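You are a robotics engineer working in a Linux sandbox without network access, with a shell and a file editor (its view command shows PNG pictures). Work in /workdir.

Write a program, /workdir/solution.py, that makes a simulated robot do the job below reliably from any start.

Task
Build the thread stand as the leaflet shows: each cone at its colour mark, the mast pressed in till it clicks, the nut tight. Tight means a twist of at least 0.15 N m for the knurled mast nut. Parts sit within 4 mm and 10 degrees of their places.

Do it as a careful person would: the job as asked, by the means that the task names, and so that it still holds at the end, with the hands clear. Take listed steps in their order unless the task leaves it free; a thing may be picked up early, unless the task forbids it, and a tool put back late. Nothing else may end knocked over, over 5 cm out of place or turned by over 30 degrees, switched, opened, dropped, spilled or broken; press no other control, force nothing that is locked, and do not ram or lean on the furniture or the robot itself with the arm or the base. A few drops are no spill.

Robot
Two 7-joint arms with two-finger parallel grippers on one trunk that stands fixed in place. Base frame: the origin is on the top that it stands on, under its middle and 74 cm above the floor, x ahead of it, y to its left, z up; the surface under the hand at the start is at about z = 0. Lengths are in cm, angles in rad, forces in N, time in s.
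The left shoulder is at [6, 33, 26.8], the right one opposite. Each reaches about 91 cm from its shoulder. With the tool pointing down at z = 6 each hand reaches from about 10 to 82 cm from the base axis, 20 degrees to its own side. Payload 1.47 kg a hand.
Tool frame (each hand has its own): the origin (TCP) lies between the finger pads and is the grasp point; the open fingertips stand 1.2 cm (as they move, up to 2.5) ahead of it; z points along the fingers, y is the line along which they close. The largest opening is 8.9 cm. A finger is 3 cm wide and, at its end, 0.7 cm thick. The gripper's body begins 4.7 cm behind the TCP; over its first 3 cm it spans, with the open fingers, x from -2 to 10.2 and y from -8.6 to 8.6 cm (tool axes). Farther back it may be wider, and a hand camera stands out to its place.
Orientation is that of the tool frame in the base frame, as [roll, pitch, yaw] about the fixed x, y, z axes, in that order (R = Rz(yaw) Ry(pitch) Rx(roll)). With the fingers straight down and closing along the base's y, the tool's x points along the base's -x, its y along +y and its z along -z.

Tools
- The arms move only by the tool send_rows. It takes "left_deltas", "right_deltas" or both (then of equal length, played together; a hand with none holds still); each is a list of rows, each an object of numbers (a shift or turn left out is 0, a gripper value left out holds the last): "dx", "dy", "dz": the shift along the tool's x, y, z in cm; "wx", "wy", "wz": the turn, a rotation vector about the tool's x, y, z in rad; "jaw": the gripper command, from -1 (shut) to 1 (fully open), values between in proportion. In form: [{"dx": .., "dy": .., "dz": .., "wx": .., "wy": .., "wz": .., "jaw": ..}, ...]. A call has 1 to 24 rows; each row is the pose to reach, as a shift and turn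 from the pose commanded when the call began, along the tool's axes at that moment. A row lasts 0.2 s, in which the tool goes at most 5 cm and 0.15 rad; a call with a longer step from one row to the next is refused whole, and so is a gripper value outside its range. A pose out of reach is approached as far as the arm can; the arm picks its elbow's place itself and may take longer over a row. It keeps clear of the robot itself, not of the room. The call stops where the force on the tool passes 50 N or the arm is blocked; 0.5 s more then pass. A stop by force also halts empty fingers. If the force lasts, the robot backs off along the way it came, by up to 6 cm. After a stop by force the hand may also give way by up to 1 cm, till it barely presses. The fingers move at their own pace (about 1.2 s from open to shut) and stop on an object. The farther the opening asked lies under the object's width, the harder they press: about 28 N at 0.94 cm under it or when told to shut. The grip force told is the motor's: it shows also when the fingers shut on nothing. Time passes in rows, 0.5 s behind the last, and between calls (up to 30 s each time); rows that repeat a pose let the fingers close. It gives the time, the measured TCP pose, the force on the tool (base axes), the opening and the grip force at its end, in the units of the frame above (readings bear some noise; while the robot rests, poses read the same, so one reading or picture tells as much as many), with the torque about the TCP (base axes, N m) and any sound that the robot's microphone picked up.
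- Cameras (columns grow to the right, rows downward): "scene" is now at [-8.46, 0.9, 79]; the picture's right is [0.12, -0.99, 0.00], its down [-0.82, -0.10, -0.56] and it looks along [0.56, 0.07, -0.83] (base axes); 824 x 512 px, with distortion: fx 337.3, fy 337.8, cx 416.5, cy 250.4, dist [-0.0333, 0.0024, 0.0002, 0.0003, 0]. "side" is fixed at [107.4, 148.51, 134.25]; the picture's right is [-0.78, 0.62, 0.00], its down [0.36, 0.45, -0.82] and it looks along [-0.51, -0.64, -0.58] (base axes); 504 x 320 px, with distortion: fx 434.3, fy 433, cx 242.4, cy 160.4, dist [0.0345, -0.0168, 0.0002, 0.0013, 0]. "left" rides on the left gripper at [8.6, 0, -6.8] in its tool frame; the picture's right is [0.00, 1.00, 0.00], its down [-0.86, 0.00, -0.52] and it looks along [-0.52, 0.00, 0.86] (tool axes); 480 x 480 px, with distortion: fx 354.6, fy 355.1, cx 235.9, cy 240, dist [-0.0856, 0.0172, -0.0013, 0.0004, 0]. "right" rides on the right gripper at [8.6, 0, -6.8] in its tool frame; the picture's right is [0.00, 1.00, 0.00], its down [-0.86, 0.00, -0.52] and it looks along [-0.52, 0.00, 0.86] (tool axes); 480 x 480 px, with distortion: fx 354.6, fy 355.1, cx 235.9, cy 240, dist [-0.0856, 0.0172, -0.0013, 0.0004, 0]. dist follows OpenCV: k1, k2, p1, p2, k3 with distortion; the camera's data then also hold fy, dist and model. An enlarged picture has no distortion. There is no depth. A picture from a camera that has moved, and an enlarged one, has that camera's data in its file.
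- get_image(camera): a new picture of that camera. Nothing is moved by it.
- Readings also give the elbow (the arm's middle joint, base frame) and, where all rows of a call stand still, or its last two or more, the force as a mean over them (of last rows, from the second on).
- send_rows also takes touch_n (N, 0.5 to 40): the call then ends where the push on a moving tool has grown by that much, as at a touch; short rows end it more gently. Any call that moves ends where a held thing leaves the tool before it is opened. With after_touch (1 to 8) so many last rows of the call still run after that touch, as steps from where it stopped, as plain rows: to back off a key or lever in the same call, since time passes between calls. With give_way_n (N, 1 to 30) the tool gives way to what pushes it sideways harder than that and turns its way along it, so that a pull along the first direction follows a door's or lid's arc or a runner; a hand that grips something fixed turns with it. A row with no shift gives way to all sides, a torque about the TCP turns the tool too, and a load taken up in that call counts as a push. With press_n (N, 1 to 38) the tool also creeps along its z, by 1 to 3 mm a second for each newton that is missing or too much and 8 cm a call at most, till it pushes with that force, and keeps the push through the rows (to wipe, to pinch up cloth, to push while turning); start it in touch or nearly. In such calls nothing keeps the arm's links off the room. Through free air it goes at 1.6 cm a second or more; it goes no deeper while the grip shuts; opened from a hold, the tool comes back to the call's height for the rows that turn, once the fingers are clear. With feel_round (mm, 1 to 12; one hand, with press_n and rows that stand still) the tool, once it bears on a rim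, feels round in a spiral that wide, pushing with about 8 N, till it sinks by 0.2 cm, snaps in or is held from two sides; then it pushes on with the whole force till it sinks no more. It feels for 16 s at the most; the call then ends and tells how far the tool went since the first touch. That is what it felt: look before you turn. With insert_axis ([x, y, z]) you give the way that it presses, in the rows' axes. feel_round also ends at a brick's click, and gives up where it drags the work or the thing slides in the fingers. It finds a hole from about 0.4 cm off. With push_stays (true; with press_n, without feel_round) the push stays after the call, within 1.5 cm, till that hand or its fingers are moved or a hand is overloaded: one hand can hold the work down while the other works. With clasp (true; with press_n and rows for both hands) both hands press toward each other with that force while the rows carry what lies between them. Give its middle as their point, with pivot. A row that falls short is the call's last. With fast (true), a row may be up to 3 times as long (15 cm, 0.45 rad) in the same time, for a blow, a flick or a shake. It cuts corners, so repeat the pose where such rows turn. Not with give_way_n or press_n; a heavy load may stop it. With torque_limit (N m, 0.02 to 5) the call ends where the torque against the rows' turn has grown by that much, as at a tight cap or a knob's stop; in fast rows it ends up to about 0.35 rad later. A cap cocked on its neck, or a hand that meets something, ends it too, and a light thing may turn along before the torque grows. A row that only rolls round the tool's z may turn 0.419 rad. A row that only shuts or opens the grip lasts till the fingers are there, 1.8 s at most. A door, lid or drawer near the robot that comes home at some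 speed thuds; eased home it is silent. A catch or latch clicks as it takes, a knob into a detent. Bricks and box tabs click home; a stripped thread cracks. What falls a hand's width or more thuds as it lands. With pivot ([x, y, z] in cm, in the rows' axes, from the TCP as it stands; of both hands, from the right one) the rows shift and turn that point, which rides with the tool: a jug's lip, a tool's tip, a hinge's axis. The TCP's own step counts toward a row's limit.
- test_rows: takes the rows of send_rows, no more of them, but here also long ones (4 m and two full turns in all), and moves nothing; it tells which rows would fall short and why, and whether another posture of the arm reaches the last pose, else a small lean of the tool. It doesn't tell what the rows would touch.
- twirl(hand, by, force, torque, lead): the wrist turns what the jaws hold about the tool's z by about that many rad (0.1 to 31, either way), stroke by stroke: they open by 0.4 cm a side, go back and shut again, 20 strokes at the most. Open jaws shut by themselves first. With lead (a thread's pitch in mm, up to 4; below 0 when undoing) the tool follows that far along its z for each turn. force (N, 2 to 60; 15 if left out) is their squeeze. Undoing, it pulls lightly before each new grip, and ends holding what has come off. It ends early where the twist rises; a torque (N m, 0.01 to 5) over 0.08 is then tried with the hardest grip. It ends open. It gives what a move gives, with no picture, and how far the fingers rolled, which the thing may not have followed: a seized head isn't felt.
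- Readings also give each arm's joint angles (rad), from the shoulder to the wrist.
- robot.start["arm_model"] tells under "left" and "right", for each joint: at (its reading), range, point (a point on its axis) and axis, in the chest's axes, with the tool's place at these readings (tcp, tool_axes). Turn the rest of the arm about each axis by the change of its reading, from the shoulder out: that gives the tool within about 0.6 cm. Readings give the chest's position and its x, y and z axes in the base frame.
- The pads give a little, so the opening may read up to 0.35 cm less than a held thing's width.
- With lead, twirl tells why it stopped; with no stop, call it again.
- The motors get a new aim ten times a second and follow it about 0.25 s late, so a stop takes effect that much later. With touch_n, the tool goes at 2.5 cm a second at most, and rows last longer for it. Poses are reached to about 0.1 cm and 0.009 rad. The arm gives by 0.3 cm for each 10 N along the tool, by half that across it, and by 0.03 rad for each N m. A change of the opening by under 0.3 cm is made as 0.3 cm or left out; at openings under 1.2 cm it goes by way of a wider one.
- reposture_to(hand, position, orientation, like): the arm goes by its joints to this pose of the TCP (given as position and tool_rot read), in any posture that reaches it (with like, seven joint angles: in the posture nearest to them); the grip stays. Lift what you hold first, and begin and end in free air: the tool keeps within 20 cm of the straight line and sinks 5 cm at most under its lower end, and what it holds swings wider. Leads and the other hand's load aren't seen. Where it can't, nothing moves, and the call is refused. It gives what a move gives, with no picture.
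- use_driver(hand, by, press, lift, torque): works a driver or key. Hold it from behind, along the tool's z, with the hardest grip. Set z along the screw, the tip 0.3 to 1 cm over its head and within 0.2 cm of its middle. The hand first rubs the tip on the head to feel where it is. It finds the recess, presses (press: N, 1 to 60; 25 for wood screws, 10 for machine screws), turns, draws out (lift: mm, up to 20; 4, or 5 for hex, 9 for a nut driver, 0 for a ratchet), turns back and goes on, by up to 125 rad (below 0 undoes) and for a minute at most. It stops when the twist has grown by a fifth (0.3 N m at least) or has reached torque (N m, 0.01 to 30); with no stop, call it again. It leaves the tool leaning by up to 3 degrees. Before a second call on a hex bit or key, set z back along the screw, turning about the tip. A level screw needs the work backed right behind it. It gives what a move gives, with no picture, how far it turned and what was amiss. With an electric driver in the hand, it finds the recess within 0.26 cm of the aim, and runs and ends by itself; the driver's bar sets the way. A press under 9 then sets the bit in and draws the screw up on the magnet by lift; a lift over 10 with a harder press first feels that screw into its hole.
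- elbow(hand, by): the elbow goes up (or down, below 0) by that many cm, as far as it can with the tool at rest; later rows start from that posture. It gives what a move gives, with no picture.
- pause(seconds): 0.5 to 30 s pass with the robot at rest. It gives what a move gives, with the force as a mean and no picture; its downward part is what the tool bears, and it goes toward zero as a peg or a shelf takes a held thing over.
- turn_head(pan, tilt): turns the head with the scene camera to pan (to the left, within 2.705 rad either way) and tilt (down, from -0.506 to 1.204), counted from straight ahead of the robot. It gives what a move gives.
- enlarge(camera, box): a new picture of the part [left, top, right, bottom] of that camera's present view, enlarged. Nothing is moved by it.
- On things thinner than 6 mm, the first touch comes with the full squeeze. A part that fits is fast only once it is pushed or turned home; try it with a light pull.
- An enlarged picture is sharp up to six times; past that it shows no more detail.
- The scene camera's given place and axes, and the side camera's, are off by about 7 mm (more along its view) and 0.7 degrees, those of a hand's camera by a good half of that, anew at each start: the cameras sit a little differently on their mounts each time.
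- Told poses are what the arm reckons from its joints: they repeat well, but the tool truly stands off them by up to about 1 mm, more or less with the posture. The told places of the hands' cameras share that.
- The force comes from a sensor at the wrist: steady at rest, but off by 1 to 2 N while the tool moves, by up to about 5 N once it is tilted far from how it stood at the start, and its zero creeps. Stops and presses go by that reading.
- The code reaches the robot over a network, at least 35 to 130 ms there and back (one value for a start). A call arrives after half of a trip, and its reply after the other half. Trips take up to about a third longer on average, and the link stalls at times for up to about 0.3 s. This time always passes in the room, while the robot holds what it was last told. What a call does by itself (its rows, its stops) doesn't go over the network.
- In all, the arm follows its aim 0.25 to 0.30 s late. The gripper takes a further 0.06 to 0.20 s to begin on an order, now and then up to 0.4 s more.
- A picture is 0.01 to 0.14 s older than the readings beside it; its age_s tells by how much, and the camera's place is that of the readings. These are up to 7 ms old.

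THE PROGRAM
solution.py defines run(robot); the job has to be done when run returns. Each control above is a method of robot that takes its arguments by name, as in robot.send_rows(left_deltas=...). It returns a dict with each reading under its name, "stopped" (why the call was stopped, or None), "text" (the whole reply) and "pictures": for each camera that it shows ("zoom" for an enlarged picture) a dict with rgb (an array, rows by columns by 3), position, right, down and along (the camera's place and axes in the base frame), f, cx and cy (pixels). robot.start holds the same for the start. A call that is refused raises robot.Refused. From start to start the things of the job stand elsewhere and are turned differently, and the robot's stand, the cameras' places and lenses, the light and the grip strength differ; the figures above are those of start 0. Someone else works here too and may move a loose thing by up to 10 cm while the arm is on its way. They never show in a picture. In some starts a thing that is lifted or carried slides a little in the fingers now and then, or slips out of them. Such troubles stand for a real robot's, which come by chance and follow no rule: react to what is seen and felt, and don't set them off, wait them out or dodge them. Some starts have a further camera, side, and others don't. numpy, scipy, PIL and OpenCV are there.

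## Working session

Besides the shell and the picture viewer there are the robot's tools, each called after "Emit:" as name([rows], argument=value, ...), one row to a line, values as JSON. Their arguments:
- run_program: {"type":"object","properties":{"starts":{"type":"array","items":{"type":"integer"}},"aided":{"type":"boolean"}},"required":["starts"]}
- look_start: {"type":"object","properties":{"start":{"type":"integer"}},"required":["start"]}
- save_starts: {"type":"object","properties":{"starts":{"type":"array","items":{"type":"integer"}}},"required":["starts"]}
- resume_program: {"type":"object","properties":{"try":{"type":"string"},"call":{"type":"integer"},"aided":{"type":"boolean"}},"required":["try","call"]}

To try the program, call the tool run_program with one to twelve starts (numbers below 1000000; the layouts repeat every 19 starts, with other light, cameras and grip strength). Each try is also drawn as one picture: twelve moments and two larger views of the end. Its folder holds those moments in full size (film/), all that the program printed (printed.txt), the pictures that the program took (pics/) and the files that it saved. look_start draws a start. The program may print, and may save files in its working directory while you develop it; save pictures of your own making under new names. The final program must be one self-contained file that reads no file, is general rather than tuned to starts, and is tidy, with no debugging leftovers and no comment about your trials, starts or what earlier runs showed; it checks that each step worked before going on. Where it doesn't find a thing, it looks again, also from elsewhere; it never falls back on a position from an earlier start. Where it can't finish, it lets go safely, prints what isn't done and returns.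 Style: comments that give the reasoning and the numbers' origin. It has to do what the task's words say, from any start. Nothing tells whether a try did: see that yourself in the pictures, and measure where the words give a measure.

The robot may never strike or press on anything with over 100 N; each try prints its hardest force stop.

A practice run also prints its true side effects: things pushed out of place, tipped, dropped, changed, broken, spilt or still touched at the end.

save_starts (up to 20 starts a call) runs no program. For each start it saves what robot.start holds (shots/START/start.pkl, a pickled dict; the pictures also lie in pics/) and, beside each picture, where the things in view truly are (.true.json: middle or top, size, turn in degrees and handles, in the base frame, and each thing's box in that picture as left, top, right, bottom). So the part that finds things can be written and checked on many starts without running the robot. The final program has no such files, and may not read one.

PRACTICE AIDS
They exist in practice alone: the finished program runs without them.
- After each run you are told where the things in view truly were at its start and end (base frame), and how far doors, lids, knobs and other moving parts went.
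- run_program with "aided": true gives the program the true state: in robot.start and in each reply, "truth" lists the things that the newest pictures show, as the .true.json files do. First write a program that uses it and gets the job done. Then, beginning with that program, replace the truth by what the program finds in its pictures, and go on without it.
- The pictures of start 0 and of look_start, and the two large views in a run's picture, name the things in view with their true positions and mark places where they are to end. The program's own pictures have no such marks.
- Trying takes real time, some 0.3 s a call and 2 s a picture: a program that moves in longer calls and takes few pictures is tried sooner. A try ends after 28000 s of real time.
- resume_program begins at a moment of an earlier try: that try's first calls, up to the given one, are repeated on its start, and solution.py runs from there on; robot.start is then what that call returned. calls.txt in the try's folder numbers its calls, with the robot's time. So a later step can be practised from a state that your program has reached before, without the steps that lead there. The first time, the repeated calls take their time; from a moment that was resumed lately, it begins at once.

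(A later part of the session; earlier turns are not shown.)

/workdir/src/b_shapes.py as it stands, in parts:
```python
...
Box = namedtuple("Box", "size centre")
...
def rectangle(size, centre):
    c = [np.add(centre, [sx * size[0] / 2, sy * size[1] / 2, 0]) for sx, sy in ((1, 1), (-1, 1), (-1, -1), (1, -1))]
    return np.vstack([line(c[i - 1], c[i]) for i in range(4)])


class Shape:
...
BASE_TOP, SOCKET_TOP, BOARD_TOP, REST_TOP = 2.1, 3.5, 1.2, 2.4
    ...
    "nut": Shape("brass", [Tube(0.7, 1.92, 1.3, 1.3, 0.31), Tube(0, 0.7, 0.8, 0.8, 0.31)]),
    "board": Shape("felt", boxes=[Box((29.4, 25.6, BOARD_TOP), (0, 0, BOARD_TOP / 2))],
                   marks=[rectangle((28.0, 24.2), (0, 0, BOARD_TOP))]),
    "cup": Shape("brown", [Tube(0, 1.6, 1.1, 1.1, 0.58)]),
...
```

View /workdir/tmp/m.jpg

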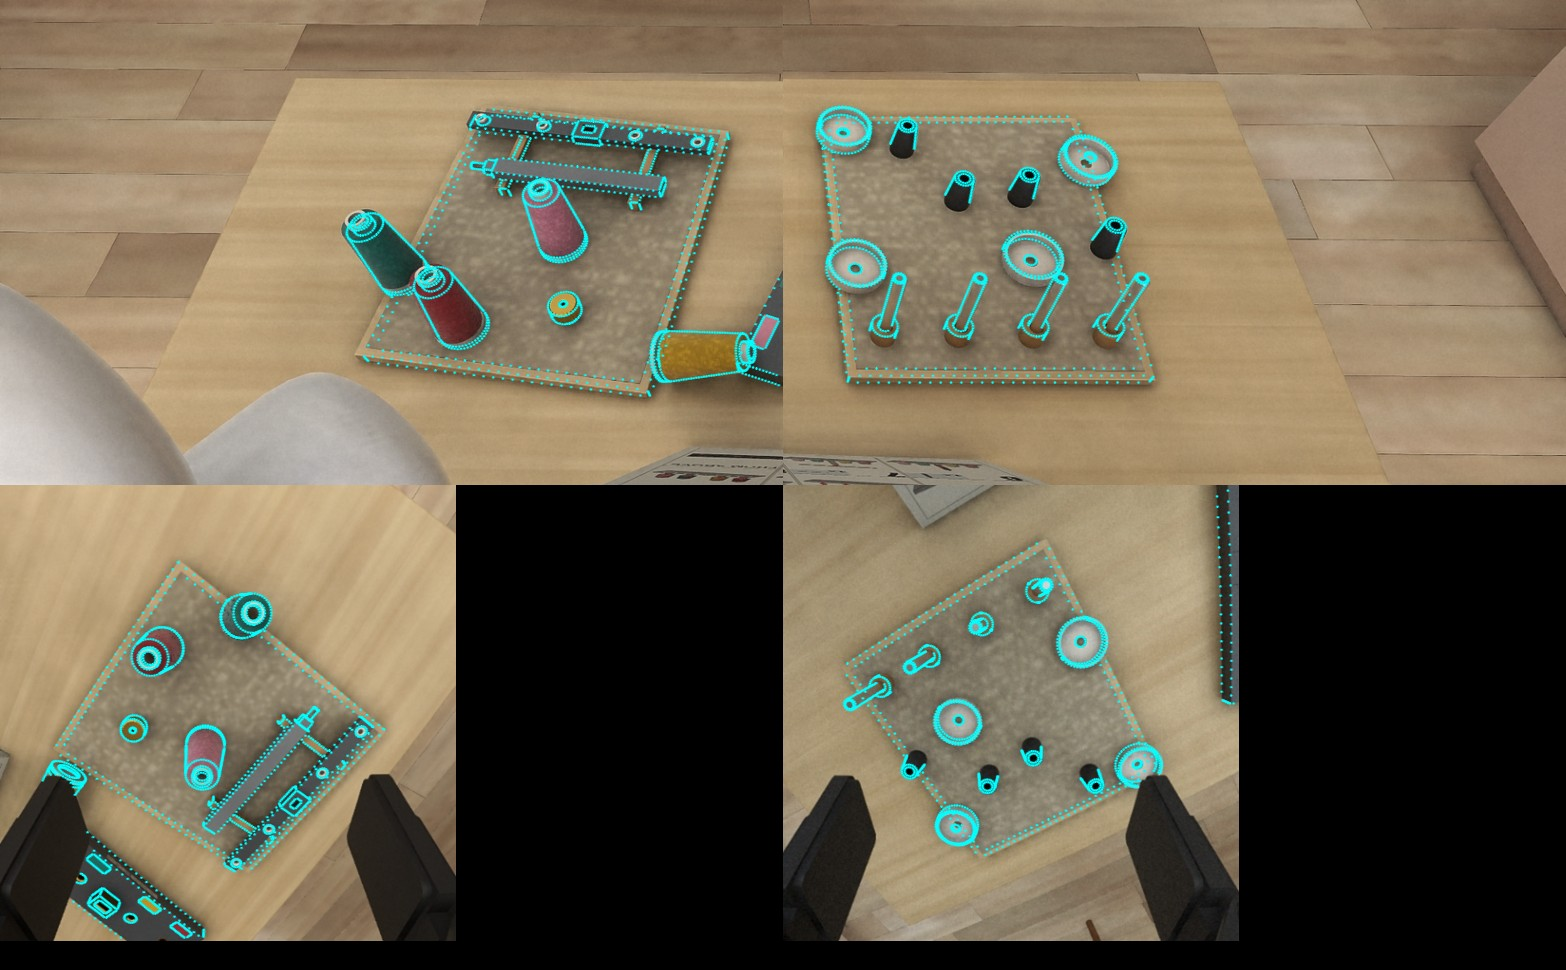

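```bash
cd /workdir && python3 - <<'E'
p='src/b_shapes.py'; s=open(p).read()
s=s.replace('''    "board": Shape("felt", boxes=[Box((29.4, 25.6, BOARD_TOP), (0, 0, BOARD_TOP / 2))],
                   marks=[rectangle((28.0, 24.2), (0, 0, BOARD_TOP))]),''','''    # The felt's edge counts threefold: the wooden frame barely shows against the table.
    "board": Shape("felt", boxes=[Box((29.4, 25.6, BOARD_TOP), (0, 0, BOARD_TOP / 2))],
                   marks=3 * [rectangle((28.0, 24.2), (0, 0, BOARD_TOP))]),''')
open(p,'w').write(s)
E
export OMP_NUM_THREADS=1 OPENBLAS_NUM_THREADS=1; (python3 dev/t_find.py 0 1 2 3 4 5 6 7 8 9 > tmp/a.txt 2>&1 &  python3 dev/t_find.py 10 11 12 13 14 15 16 17 18 > tmp/b.txt 2>&1; wait); sed 's/np.float64//g;s/array//g' tmp/a.txt tmp/b.txt
```

```text
0 ['holder@[43.5, -14.5, 2.9] d=[ 0.18  0.05 -0.24] tilt 0/0', 'saucer@[58.5, -7.8, 1.8] d=[ 0.27 -0.02 -0.4 ] tilt 0/0', 'saucer@[59.2, -18.4, 1.8] d=[ 0.17 -0.07 -0.32] tilt 1/0'] t35 bas83 boa66 cup54 res52 pin36 red83 yel78 tea82 pin74 sau86 hol79 gui82 mas69 nut77 nut [(([45.6, 33.9,  2.2]), (1.0))]
1 MISSING holder 1
1 MISSING mast 1
1 ['saucer@[58.3, -38.5, 1.8] d=[ 0.29 -0.37 -0.06] tilt 175/0', 'holder@[34.5, -12.1, 1.1] d=[ 0.41 -0.46  0.36] tilt 91/95', 'saucer@[56.8, -29.7, 1.8] d=[ 0.08 -0.54  0.98] tilt 159/0', 'holder@[63.8, -13.1, 1.1] d=[-21.22 -12.89   1.59] tilt 2/95', 'yellow@[39.7, 23.8, 5.3] d=[0.34 0.06 0.53] tilt 2/0', 'saucer@[43.9, -40.4, 1.7] d=[0.2  0.   0.17] tilt 173/7', 'holder@[41.5, -25.0, 2.9] d=[ 1.08 -0.99 -0.21] tilt 2/0', 'saucer@[45.2, -16.7, 1.8] d=[ 0.48 -0.59  0.3 ] tilt 179/0'] t39 bas45 boa54 cup32 res7 pin30 red67 yel69 tea68 pin61 sau62 hol56 gui58 nut64 nut [(([50.9, 27.1,  2.2]), (0.99))]
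2 MISSING mast 1
2 ['yellow@[40.4, 6.9, 2.6] d=[-0.21  0.25 -0.67] tilt 93/84', 'teal@[45.2, 35.4, 5.3] d=[-0.16  0.11 -0.26] tilt 1/0'] t32 bas75 boa61 cup50 res24 pin39 red67 yel66 tea66 pin58 sau78 hol74 gui58 nut70 nut [(([49. , 15.9,  1.4]), (1.0))]
3 [] t31 bas86 boa65 cup53 res44 pin39 red79 yel78 tea81 pin73 sau87 hol90 gui80 mas70 nut73 nut [(([43.8, 23.5,  2.3]), (0.99))]
4 ['yellow@[39.3, 18.2, 5.3] d=[-0.1   0.   -0.35] tilt 2/0'] t22 bas90 boa61 cup59 res44 pin40 red74 yel76 tea74 pin63 sau66 hol75 gui61 mas58 nut70 nut [(([46.4, 15.9,  1.8]), (1.0))]
5 ['saucer@[61.1, -38.4, 1.8] d=[ 0.16 -0.13 -0.37] tilt 1/0', 'saucer@[62.0, -29.2, 1.8] d=[ 0.35 -0.09 -0.74] tilt 1/0'] t21 bas89 boa68 cup57 res46 pin37 red75 yel72 tea76 pin73 sau85 hol81 gui78 mas67 nut78 nut [(([45.6, 27.2,  2.3]), (1.0))]
6 MISSING red 1
6 MISSING yellow 1
6 MISSING pink 1
6 MISSING mast 1
6 MISSING nut 1
6 ['saucer@[61.3, -48.8, 1.8] d=[-0.06 -0.26 -0.34] tilt 178/0', 'NO red', 'holder@[35.8, -28.0, 2.9] d=[-0.03  0.08  0.4 ] tilt 7/7', 'NO yellow', 'saucer@[64.3, -29.9, 1.8] d=[-0.05 -0.34 -0.18] tilt 1/0'] t65 bas53 boa42 cup63 res-0 pin43 tea55 sau80 hol75 gui47 nut []
7 [] t30 bas89 boa58 cup66 res31 pin44 red79 yel74 tea77 pin70 sau76 hol76 gui72 mas64 nut81 nut [(([47.7, 37.1,  2.2]), (1.0))]
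8 MISSING red 1
8 MISSING yellow 1
8 MISSING teal 1
8 MISSING pink 1
8 MISSING nut 1
8 ['holder@[29.4, -23.9, 1.1] d=[ 0.25 -0.06 -0.15] tilt 95/95', 'NO red', 'NO yellow', 'saucer@[64.1, -24.1, 1.6] d=[-0.26 -0.29 -0.18] tilt 24/24', 'holder@[31.8, -46.8, 1.1] d=[0.01 0.15 0.21] tilt 89/95', 'NO teal'] t77 bas36 boa33 cup62 res3 pin39 sau60 hol65 gui60 mas84 nut []
Traceback (most recent call last):
  File "/workdir/dev/t_find.py", line 37, in <module>
    for st in map(int,sys.argv[1:]): W,known=do(st)
                                             ~~^^^^
  File "/workdir/dev/t_find.py", line 21, in do
    vs=[v for v in B if support(bd,[v])[1]>.4]; nb.append(refine(slide(bd,vs[0],3),vs,[1,1,0,0,0,.03],reaches=(.5,.3,.15,.1)))
                                                                          ~~^^^
IndexError: list index out of range
10 ['pin@[36.8, -27.1, 5.7] d=[-0.39 -0.05  0.  ] tilt 1/0', 'saucer@[63.0, -25.2, 1.6] d=[ 0.6  -0.32 -0.13] tilt 26/25', 'holder@[54.3, -17.0, 2.9] d=[ 0.02 -0.07  0.36] tilt 0/0', 'pin@[36.4, -20.8, 5.7] d=[-0.49  0.13  0.  ] tilt 0/0', 'saucer@[61.1, -17.1, 1.8] d=[ 0.24 -0.17  0.11] tilt 1/0', 'holder@[53.9, -24.5, 2.9] d=[ 0.12 -0.18  0.28] tilt 6/0', 'pin@[36.0, -14.4, 5.7] d=[-0.62  0.06  0.  ] tilt 1/0', 'pin@[35.5, -8.0, 5.7] d=[-0.6 -0.   0. ] tilt 1/0'] t34 bas91 boa61 cup25 res33 pin8 red78 yel77 tea81 pin73 sau61 hol79 gui29 mas51 nut63 nut [(([51.9, 13.1,  3.2]), (0.75))]
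11 ['saucer@[63.5, -10.0, 1.8] d=[ 0.21 -0.05 -0.35] tilt 7/7'] t29 bas90 boa70 cup61 res44 pin37 red75 yel77 tea72 pin71 sau83 hol72 gui70 mas63 nut80 nut [(([46.7, 35. ,  2.3]), (0.99))]
12 ['pin@[39.1, -38.0, 5.7] d=[0.76 0.01 0.  ] tilt 0/0', 'pin@[39.1, -31.6, 5.7] d=[ 0.48 -0.14  0.  ] tilt 0/0', 'teal@[51.1, 44.5, 5.3] d=[-0.3   0.15  0.57] tilt 1/0'] t30 bas87 boa52 cup31 res40 pin17 red75 yel79 tea81 pin74 sau85 hol75 gui81 mas60 nut70 nut [(([51.2, 15.7,  1.1]), (-1.0))]
13 MISSING nut 1
13 ['holder@[58.5, -48.8, 2.9] d=[-0.09  0.22  0.32] tilt 1/0'] t29 bas91 boa59 cup65 res55 pin46 red83 yel78 tea84 pin76 sau88 hol82 gui70 mas70 nut []
14 ['saucer@[63.8, -9.6, 1.5] d=[ 0.22  0.01 -0.45] tilt 158/22'] t21 bas90 boa67 cup56 res45 pin52 red80 yel80 tea79 pin72 sau76 hol78 gui80 mas66 nut79 nut [(([47.5, 35.7,  2.2]), (1.0))]
15 ['pin@[37.5, -37.6, 5.7] d=[0.11 0.93 0.  ] tilt 0/0', 'saucer@[57.0, -40.4, 1.8] d=[ 0.35 -0.24 -0.65] tilt 7/7', 'pin@[37.5, -31.2, 5.7] d=[0.08 0.87 0.  ] tilt 0/0', 'pin@[37.5, -24.8, 5.7] d=[0.19 0.78 0.  ] tilt 0/0', 'pin@[37.5, -18.4, 5.7] d=[0.01 0.8  0.  ] tilt 0/0'] t22 bas88 boa59 cup-10 res36 pin10 red70 yel69 tea68 pin72 sau84 hol89 gui75 mas64 nut72 nut [(([39.5, 28.9,  2.4]), (1.0))]
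16 MISSING red 1
16 MISSING yellow 1
16 MISSING teal 1
16 MISSING pink 1
16 MISSING saucer 1
16 MISSING mast 1
16 MISSING nut 1
16 ['pin@[37.5, -47.6, 5.7] d=[0.69 0.23 0.  ] tilt 1/0', 'saucer@[59.0, -46.5, 1.8] d=[ 0.25 -0.22  0.06] tilt 0/0', 'holder@[54.4, -37.4, 2.9] d=[-0.    0.02  0.36] tilt 1/0', 'NO red', 'pin@[37.5, -41.2, 5.7] d=[0.79 0.1  0.  ] tilt 0/0', 'holder@[62.0, -54.9, 1.1] d=[ 0.33 -0.29 -0.11] tilt 95/95', 'NO yellow', 'pin@[37.5, -34.8, 5.7] d=[0.74 0.13 0.  ] tilt 0/0', 'saucer@[33.0, -36.3, 1.5] d=[11.73 -3.2   0.4 ] tilt 0/22', 'NO teal', 'pin@[37.5, -28.4, 5.7] d=[0.72 0.12 0.  ] tilt 1/0'] t74 bas70 boa31 cup1 res4 pin4 sau79 hol67 gui66 nut []
17 MISSING saucer 2
17 MISSING holder 1
17 ['saucer@[54.5, -49.5, 1.8] d=[-0.01 22.62  0.33] tilt 1/7', 'saucer@[62.6, -42.2, 1.4] d=[-8.11 15.32  0.73] tilt 1/19', 'yellow@[37.7, 12.1, 5.3] d=[ 0.36 -0.06 -0.17] tilt 0/0', 'saucer@[54.6, -26.6, 1.8] d=[-0.11 -0.28  0.33] tilt 1/0', 'holder@[34.8, -52.5, 1.1] d=[5.37 7.69 1.95] tilt 1/95'] t44 bas82 boa52 cup39 res21 pin34 red68 yel59 tea76 pin66 sau82 hol63 gui49 mas60 nut39 nut [(([ 45.1, -11.5,   3.4]), (-0.25))]
18 MISSING mast 1
18 ['saucer@[50.3, -55.6, 1.8] d=[-0.01  0.06  0.04] tilt 179/0', 'red@[36.9, 18.8, 5.3] d=[-0.22  0.32 -0.27] tilt 3/0', 'saucer@[62.5, -47.2, 1.8] d=[-0.14  0.12  0.5 ] tilt 12/0', 'holder@[57.1, -56.8, 2.9] d=[ 0.22 -0.17  0.3 ] tilt 4/0', 'teal@[40.0, 26.5, 5.3] d=[-0.16  0.35 -0.34] tilt 3/0'] t43 bas88 boa64 cup49 res34 pin43 red72 yel70 tea73 pin63 sau79 hol72 gui68 nut62 nut [(([43. , -1.7,  1. ]), (-1.0))]
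```

```bash
cd /workdir; ls -la . src dev; wc -l src/*.py dev/*.py
```

```text
.:
total 88
drwxr-xr-x  9 agent agent  4096 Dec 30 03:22 .
drwxr-xr-x 22 root  root   4096 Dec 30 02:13 ..
drwxr-xr-x  2 agent agent  4096 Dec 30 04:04 dev
drwxr-xr-x  2 agent agent  4096 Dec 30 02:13 pics
drwxr-xr-x 27 agent agent  4096 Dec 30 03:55 runs
drwxr-xr-x 21 agent agent  4096 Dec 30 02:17 shots
-rw-r--r--  1 agent agent 46880 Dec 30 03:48 solution.py
drwxr-xr-x  2 agent agent  4096 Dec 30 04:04 src
drwxr-xr-x  3 agent agent  4096 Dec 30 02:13 start0
drwxr-xr-x  2 agent agent  4096 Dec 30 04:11 tmp

dev:
total 156
drwxr-xr-x 2 agent agent  4096 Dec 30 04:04 .
drwxr-xr-x 9 agent agent  4096 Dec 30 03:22 ..
-rw-r--r-- 1 agent agent   340 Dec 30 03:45 build.py
-rw-r--r-- 1 agent agent  2873 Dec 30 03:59 bundle.py
-rw-r--r-- 1 agent agent 46745 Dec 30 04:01 cal.pkl
-rw-r--r-- 1 agent agent   384 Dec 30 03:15 cal4.npy
-rw-r--r-- 1 agent agent  3819 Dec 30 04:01 core.py
-rw-r--r-- 1 agent agent  2204 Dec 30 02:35 lib0.py
-rw-r--r-- 1 agent agent   679 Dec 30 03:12 m1.py
-rw-r--r-- 1 agent agent  2367 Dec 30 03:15 m2.py
-rw-r--r-- 1 agent agent   818 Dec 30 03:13 m3.py
-rw-r--r-- 1 agent agent   623 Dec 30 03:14 m4.py
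-rw-r--r-- 1 agent agent  3225 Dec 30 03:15 m5.py
-rw-r--r-- 1 agent agent  1562 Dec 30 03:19 m6.py
-rw-r--r-- 1 agent agent  1023 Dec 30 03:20 m7.py
-rw-r--r-- 1 agent agent  4379 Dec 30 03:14 meas.py
-rw-r--r-- 1 agent agent   733 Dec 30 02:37 mont.py
-rw-r--r-- 1 agent agent  1172 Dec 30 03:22 t_arm.py
-rw-r--r-- 1 agent agent  1339 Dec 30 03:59 t_base.py
-rw-r--r-- 1 agent agent  1862 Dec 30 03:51 t_cal.py
-rw-r--r-- 1 agent agent  1502 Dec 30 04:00 t_cal2.py
-rw-r--r-- 1 agent agent  1869 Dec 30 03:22 t_carve.py
-rw-r--r-- 1 agent agent  2353 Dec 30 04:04 t_find.py
-rw-r--r-- 1 agent agent   682 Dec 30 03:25 t_leaf.py
-rw-r--r-- 1 agent agent   934 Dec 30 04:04 t_plan.py
-rw-r--r-- 1 agent agent   546 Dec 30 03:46 x_common.py
-rw-r--r-- 1 agent agent  2091 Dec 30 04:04 x_survey.py

src:
total 80
drwxr-xr-x 2 agent agent  4096 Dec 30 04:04 .
drwxr-xr-x 9 agent agent  4096 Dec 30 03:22 ..
-rw-r--r-- 1 agent agent  2161 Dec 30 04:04 a_geometry.py
-rw-r--r-- 1 agent agent  8741 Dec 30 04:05 b_shapes.py
-rw-r--r-- 1 agent agent 13212 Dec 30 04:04 c_vision.py
-rw-r--r-- 1 agent agent  8342 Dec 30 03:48 d_arm.py
-rw-r--r-- 1 agent agent 13818 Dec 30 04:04 e_hand.py
-rw-r--r-- 1 agent agent  9539 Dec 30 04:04 f_find.py
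   81 src/a_geometry.py
  162 src/b_shapes.py
  249 src/c_vision.py
  153 src/d_arm.py
  281 src/e_hand.py
  183 src/f_find.py
    6 dev/build.py
   39 dev/bundle.py
   53 dev/core.py
   50 dev/lib0.py
    8 dev/m1.py
   43 dev/m2.py
   13 dev/m3.py
   14 dev/m4.py
   45 dev/m5.py
   19 dev/m6.py
   20 dev/m7.py
   77 dev/meas.py
   12 dev/mont.py
   17 dev/t_arm.py
   17 dev/t_base.py
   32 dev/t_cal.py
   26 dev/t_cal2.py
   30 dev/t_carve.py
   38 dev/t_find.py
   15 dev/t_leaf.py
   15 dev/t_plan.py
   12 dev/x_common.py
   37 dev/x_survey.py
 1747 total
```

```bash
cd /workdir; cat src/a_geometry.py src/b_shapes.py
```

```text
import itertools
from collections import namedtuple

import cv2
import numpy as np
from scipy.ndimage import gaussian_filter1d, maximum_filter
from scipy.optimize import least_squares
from scipy.sparse.csgraph import dijkstra
from scipy.spatial.transform import Rotation

UP = np.array([0.0, 0.0, 1.0])
TAU = 2 * np.pi


# ---------------------------------------------------------------------------
# Geometry. Lengths are in cm, angles in rad, poses are 4 x 4 matrices.
# ---------------------------------------------------------------------------

def spin(axis, angle):
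    """Rotation matrices about axis 0, 1 or 2, for one angle or an array."""
    angle = np.asarray(angle, float)
    i, j = (axis + 1) % 3, (axis + 2) % 3
    out = np.zeros(angle.shape + (3, 3))
    out[..., axis, axis] = 1
    out[..., i, i] = out[..., j, j] = np.cos(angle)
    out[..., j, i] = np.sin(angle)
    out[..., i, j] = -np.sin(angle)
    return out


def pose(place=(0, 0, 0), turn=None):
    out = np.eye(4)
    out[:3, 3] = place
    if turn is not None:
        out[:3, :3] = turn
    return out


def inverse(T):
    return pose(-T[:3, :3].T @ T[:3, 3], T[:3, :3].T)


def apply(T, points):
    return np.asarray(points, float) @ T[:3, :3].T + T[:3, 3]


def undo(T, points):
    return (np.asarray(points, float) - T[:3, 3]) @ T[:3, :3]


def shifted(T, by):
    return pose(T[:3, 3] + by, T[:3, :3])


def twist(six):
    """The pose given by a shift and a rotation vector."""
    return pose(six[:3], cv2.Rodrigues(np.array(six[3:6], float))[0])


def untwist(T):
    return np.r_[T[:3, 3], Rotation.from_matrix(T[:3, :3]).as_rotvec()]


def unit(v):
    return v / (np.linalg.norm(v, axis=-1, keepdims=True) + 1e-12)


def angle_between(a, b):
    return float(np.arccos(np.clip(unit(a) @ unit(b), -1, 1)))


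def least_turn(a, b):
    """The smallest rotation that takes direction a to direction b."""
    axis = np.cross(a, b)
    if np.linalg.norm(axis) < 1e-6:
        axis = np.cross(a, [0.6, 0.8, 0.1])
    return twist(np.r_[0, 0, 0, unit(axis) * angle_between(a, b)])[:3, :3]


def between(A, B, share):
    return A @ twist(share * untwist(inverse(A) @ B))


# ---------------------------------------------------------------------------
# The things of the job, as tubes and boxes. One description serves to find a
# thing in a picture, to tell what hides it, and to keep the hands off it.
# ---------------------------------------------------------------------------

Tube = namedtuple("Tube", "z0 z1 r0 r1 bore")     # round the thing's z
Box = namedtuple("Box", "size centre")
AROUND = spin(2, np.arange(8) * TAU / 8)[:, 0]
EDGE_STEP = 0.22       # spacing of the points that stand for an edge


def circle(radius, centre):
    a = np.linspace(0, TAU, int(np.clip(TAU * radius / EDGE_STEP, 16, 48)), endpoint=False)
    return np.c_[centre + radius * np.c_[np.cos(a), np.sin(a), 0 * a], -np.sin(a), np.cos(a), 0 * a]


def line(p, q):
    """Points along an edge, each with the edge's direction. The ends are left
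    out, where a picture blurs one edge into the next."""
    p, q = np.array(p, float), np.array(q, float)
    count = int(np.clip(np.linalg.norm(q - p) / EDGE_STEP, 2, 28))
    share = (np.arange(count)[:, None] + 1) / (count + 1)
    return np.c_[p + share * (q - p), np.tile(unit(q - p), (count, 1))]


def rectangle(size, centre):
    c = [np.add(centre, [sx * size[0] / 2, sy * size[1] / 2, 0]) for sx, sy in ((1, 1), (-1, 1), (-1, -1), (1, -1))]
    return np.vstack([line(c[i - 1], c[i]) for i in range(4)])


class Shape:
    def __init__(self, colour="", tubes=(), boxes=(), marks=()):
        """The first tube or box has the colour; marks are further edges."""
        self.colour, self.tubes, self.boxes = colour, tubes, boxes
        edges, fill, hull = list(marks), [], []
        for b in boxes:
            signs = np.array(list(itertools.product((-1, 1), repeat=3)))
            corners = b.centre + signs * np.divide(b.size, 2)
            hull.append(corners)
            edges += [line(corners[i], corners[j]) for i, j in itertools.combinations(range(8), 2)
                      if (signs[i] != signs[j]).sum() == 1]
            ticks = [np.linspace(0.8 - side / 2, side / 2 - 0.8, min(int(side / 1.5), 7)) if side > 3 else [0]
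                     for side in b.size]
            fill.append(np.array(list(itertools.product(*ticks))) + b.centre)
        for t in tubes:
            for z, r in ((t.z0, t.r0), (t.z1, t.r1)):
                edges += [circle(v, (0, 0, z)) for v in (r, t.bore) if v]
                hull.append(circle(r, (0, 0, z))[:, :3])
            levels = np.linspace(0, 1, int(t.z1 - t.z0) // 2 + 3)[1:-1]
            fill.append(np.vstack([(t.z0 + share * (t.z1 - t.z0)) * UP + 0.75 * (t.r0 + share * (t.r1 - t.r0)) * AROUND
                                   for share in levels]))
        self.hull = np.vstack(hull)
        self.middle = (self.hull.min(0) + self.hull.max(0)) / 2
        self.radius = np.linalg.norm(self.hull - self.middle, axis=1).max()
        self.fixed_edges = np.vstack(edges)
        self.core = fill[0]              # points that show the colour from any side
        flanks = [np.linspace(t.r0 * out + t.z0 * UP, t.r1 * out + t.z1 * UP, 9) for t in tubes for out in AROUND]
        points = np.vstack([self.hull, self.fixed_edges[:, :3], *flanks])
        self.points = points[np.unique(np.round(points / 0.7), axis=0, return_index=True)[1]]

    def distance(self, points):
        """Signed distance of points, given in the shape's frame."""
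        x, y, z = points[..., 0], points[..., 1], points[..., 2]
        best = np.full(z.shape, np.inf)
        r = np.hypot(x, y) if self.tubes else None
        for t in self.tubes:
            side = r - np.interp(z, (t.z0, t.z1), (t.r0, t.r1))
            if t.bore:
                side = np.maximum(side, t.bore - r)
            end = np.maximum(t.z0 - z, z - t.z1)
            best = np.minimum(best, np.where((side > 0) & (end > 0), np.hypot(side, end), np.maximum(side, end)))
        for b in self.boxes:
            dx, dy, dz = (abs(v - c) - s / 2 for v, c, s in zip((x, y, z), b.centre, b.size))
            outside = np.sqrt(np.maximum(dx, 0) ** 2 + np.maximum(dy, 0) ** 2 + np.maximum(dz, 0) ** 2)
            best = np.minimum(best, outside + np.minimum(np.maximum(np.maximum(dx, dy), dz), 0))
        return best

    def hides(self, points, eye, margin):
        """Which points lie behind the shape, swollen by margin, for this eye."""
        rays = unit(eye - points)
        nearest = ((self.middle - points) * rays).sum(1)
        miss = np.linalg.norm(points + nearest[:, None] * rays - self.middle, axis=1)
        half = np.sqrt(np.maximum((self.radius + abs(margin)) ** 2 - miss ** 2, 0))
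        at, end = np.maximum(nearest - half, 0.03), nearest + half
        hidden, going = np.zeros(len(points), bool), np.flatnonzero((half > 0) & (end > 0))
        while len(going):
            gap = self.distance(points[going] + at[going, None] * rays[going]) - margin
            hidden[going] = gap < 0
            at[going] += np.maximum(gap, 0.1)
            going = going[(gap >= 0) & (at[going] < end[going])]
        return hidden

    def edges(self, eye):
        """The edges and outlines that an eye sees, in the shape's frame."""
        edges = [self.fixed_edges]
        for t in self.tubes:
            # A tube's outline runs where the line of sight grazes its flank.
            graze = (t.r0 + (t.r1 - t.r0) / (t.z1 - t.z0) * (eye[2] - t.z0)) / (np.hypot(*eye[:2]) + 1e-9)
            if abs(graze) < 0.95 and t.z1 - t.z0 > 0.5:
                for a in np.arctan2(eye[1], eye[0]) + np.arccos(graze) * np.array([1, -1]):
                    out = np.array([np.cos(a), np.sin(a), 0])
                    edges.append(line(t.r0 * out + t.z0 * UP, t.r1 * out + t.z1 * UP))
        edges = np.vstack(edges)
        edges = edges[self.distance(edges[:, :3]) > -0.01]
        return edges[~self.hides(edges[:, :3], eye, -0.012)]


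# All sizes were measured in enlarged pictures taken from several sides. Each
# part's frame has its origin in the middle of the face that goes down in the
# finished stand, and its x along the stand.
BASE_TOP, SOCKET_TOP, BOARD_TOP, REST_TOP = 2.1, 3.5, 1.2, 2.4
ROW_Y = 0.5                    # the holes and the socket lie off the base's middle
STATIONS = (-11.0, -4.7, 4.7, 11.0)
MARK_Y = -3.4
CONE_COLOURS = ("red", "yellow", "teal", "pink")
CUP_PLACES = [(-10.7, y, BOARD_TOP) for y in (-9.6, -3.2, 3.2, 9.6)]      # in a board's frame
REST_PLACES = [(8.6, y, BOARD_TOP) for y in (-6.5, 6.5)]

SHAPES = {
    "base": Shape("slate", boxes=[Box((29, 9, 1.8), (0, 0, 1.2)), Box((3.22, 2.42, 1.4), (0, ROW_Y, 2.8))],
                  marks=[circle(0.86, (x, ROW_Y, BASE_TOP + 0.03)) for x in STATIONS]
                  + [rectangle((3.2, 1.4), (x, MARK_Y, BASE_TOP + 0.05)) for x in STATIONS]
                  + [rectangle((2.14, 1.34), (0, ROW_Y, SOCKET_TOP))]),
    "pin": Shape("steel", [Tube(0.06, 8.94, 0.5, 0.5, 0)], marks=[circle(0.38, (0, 0, 0)), circle(0.38, (0, 0, 9))]),
    "saucer": Shape("white", [Tube(0, 0.25, 2.37, 2.37, 0.55), Tube(0, 1.2, 2.6, 2.6, 2.37)]),
    "holder": Shape("black", [Tube(0, 3.4, 1.2, 0.85, 0.55)]),
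    **{colour: Shape(colour, [Tube(0.72, 7.5, 2.15, 1.56, 0), Tube(0, 0.3, 2.15, 2.15, 1.3),
                              Tube(7.5, 8.2, 0.89, 0.89, 0.6)]) for colour in CONE_COLOURS},
    "mast": Shape("grey", [Tube(17.5, 18.85, 0.3, 0.3, 0)],
                  [Box((1.8, 1.0, 16.5), (0, 0, 8.25)), Box((1.2, 0.8, 1.0), (0, 0, 17.0))]),
    "guide": Shape("slate", boxes=[Box((24.4, 1.8, 0.6), (0, 0, 0.3)), Box((2.8, 2.2, 1.0), (0, 0, 0.5))],
                   marks=[circle(0.62, (x, 0, 0.72)) for x in STATIONS] + [rectangle((1.28, 0.88), (0, 0, 1.0))]),
    "nut": Shape("brass", [Tube(0.7, 1.92, 1.3, 1.3, 0.31), Tube(0, 0.7, 0.8, 0.8, 0.31)]),
    # The felt's edge counts threefold: the wooden frame barely shows against the table.
    "board": Shape("felt", boxes=[Box((29.4, 25.6, BOARD_TOP), (0, 0, BOARD_TOP / 2))],
                   marks=3 * [rectangle((28.0, 24.2), (0, 0, BOARD_TOP))]),
    "cup": Shape("brown", [Tube(0, 1.6, 1.1, 1.1, 0.58)]),
    "rest": Shape("brown", boxes=[Box((9.4, 0.9, 1.2), (0, 0, 0.6))]),
    # An A3 sheet on a card. Its frame has x across the sheet and z up along it.
    "leaflet": Shape(boxes=[Box((42, 0.4, 29.7), (0, 0, 14.85))]),
}


class Thing:
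    def __init__(self, kind, place, shape=None):
        self.kind, self.pose, self.shape = kind, place, shape or SHAPES[kind]

    @property
    def middle(self):
        return apply(self.pose, self.shape.middle)

    @property
    def axis(self):
        return self.pose[:3, 2]

    def at(self, place):
        return Thing(self.kind, place, self.shape)

    def distance(self, points):
        return self.shape.distance(undo(self.pose, points))
```

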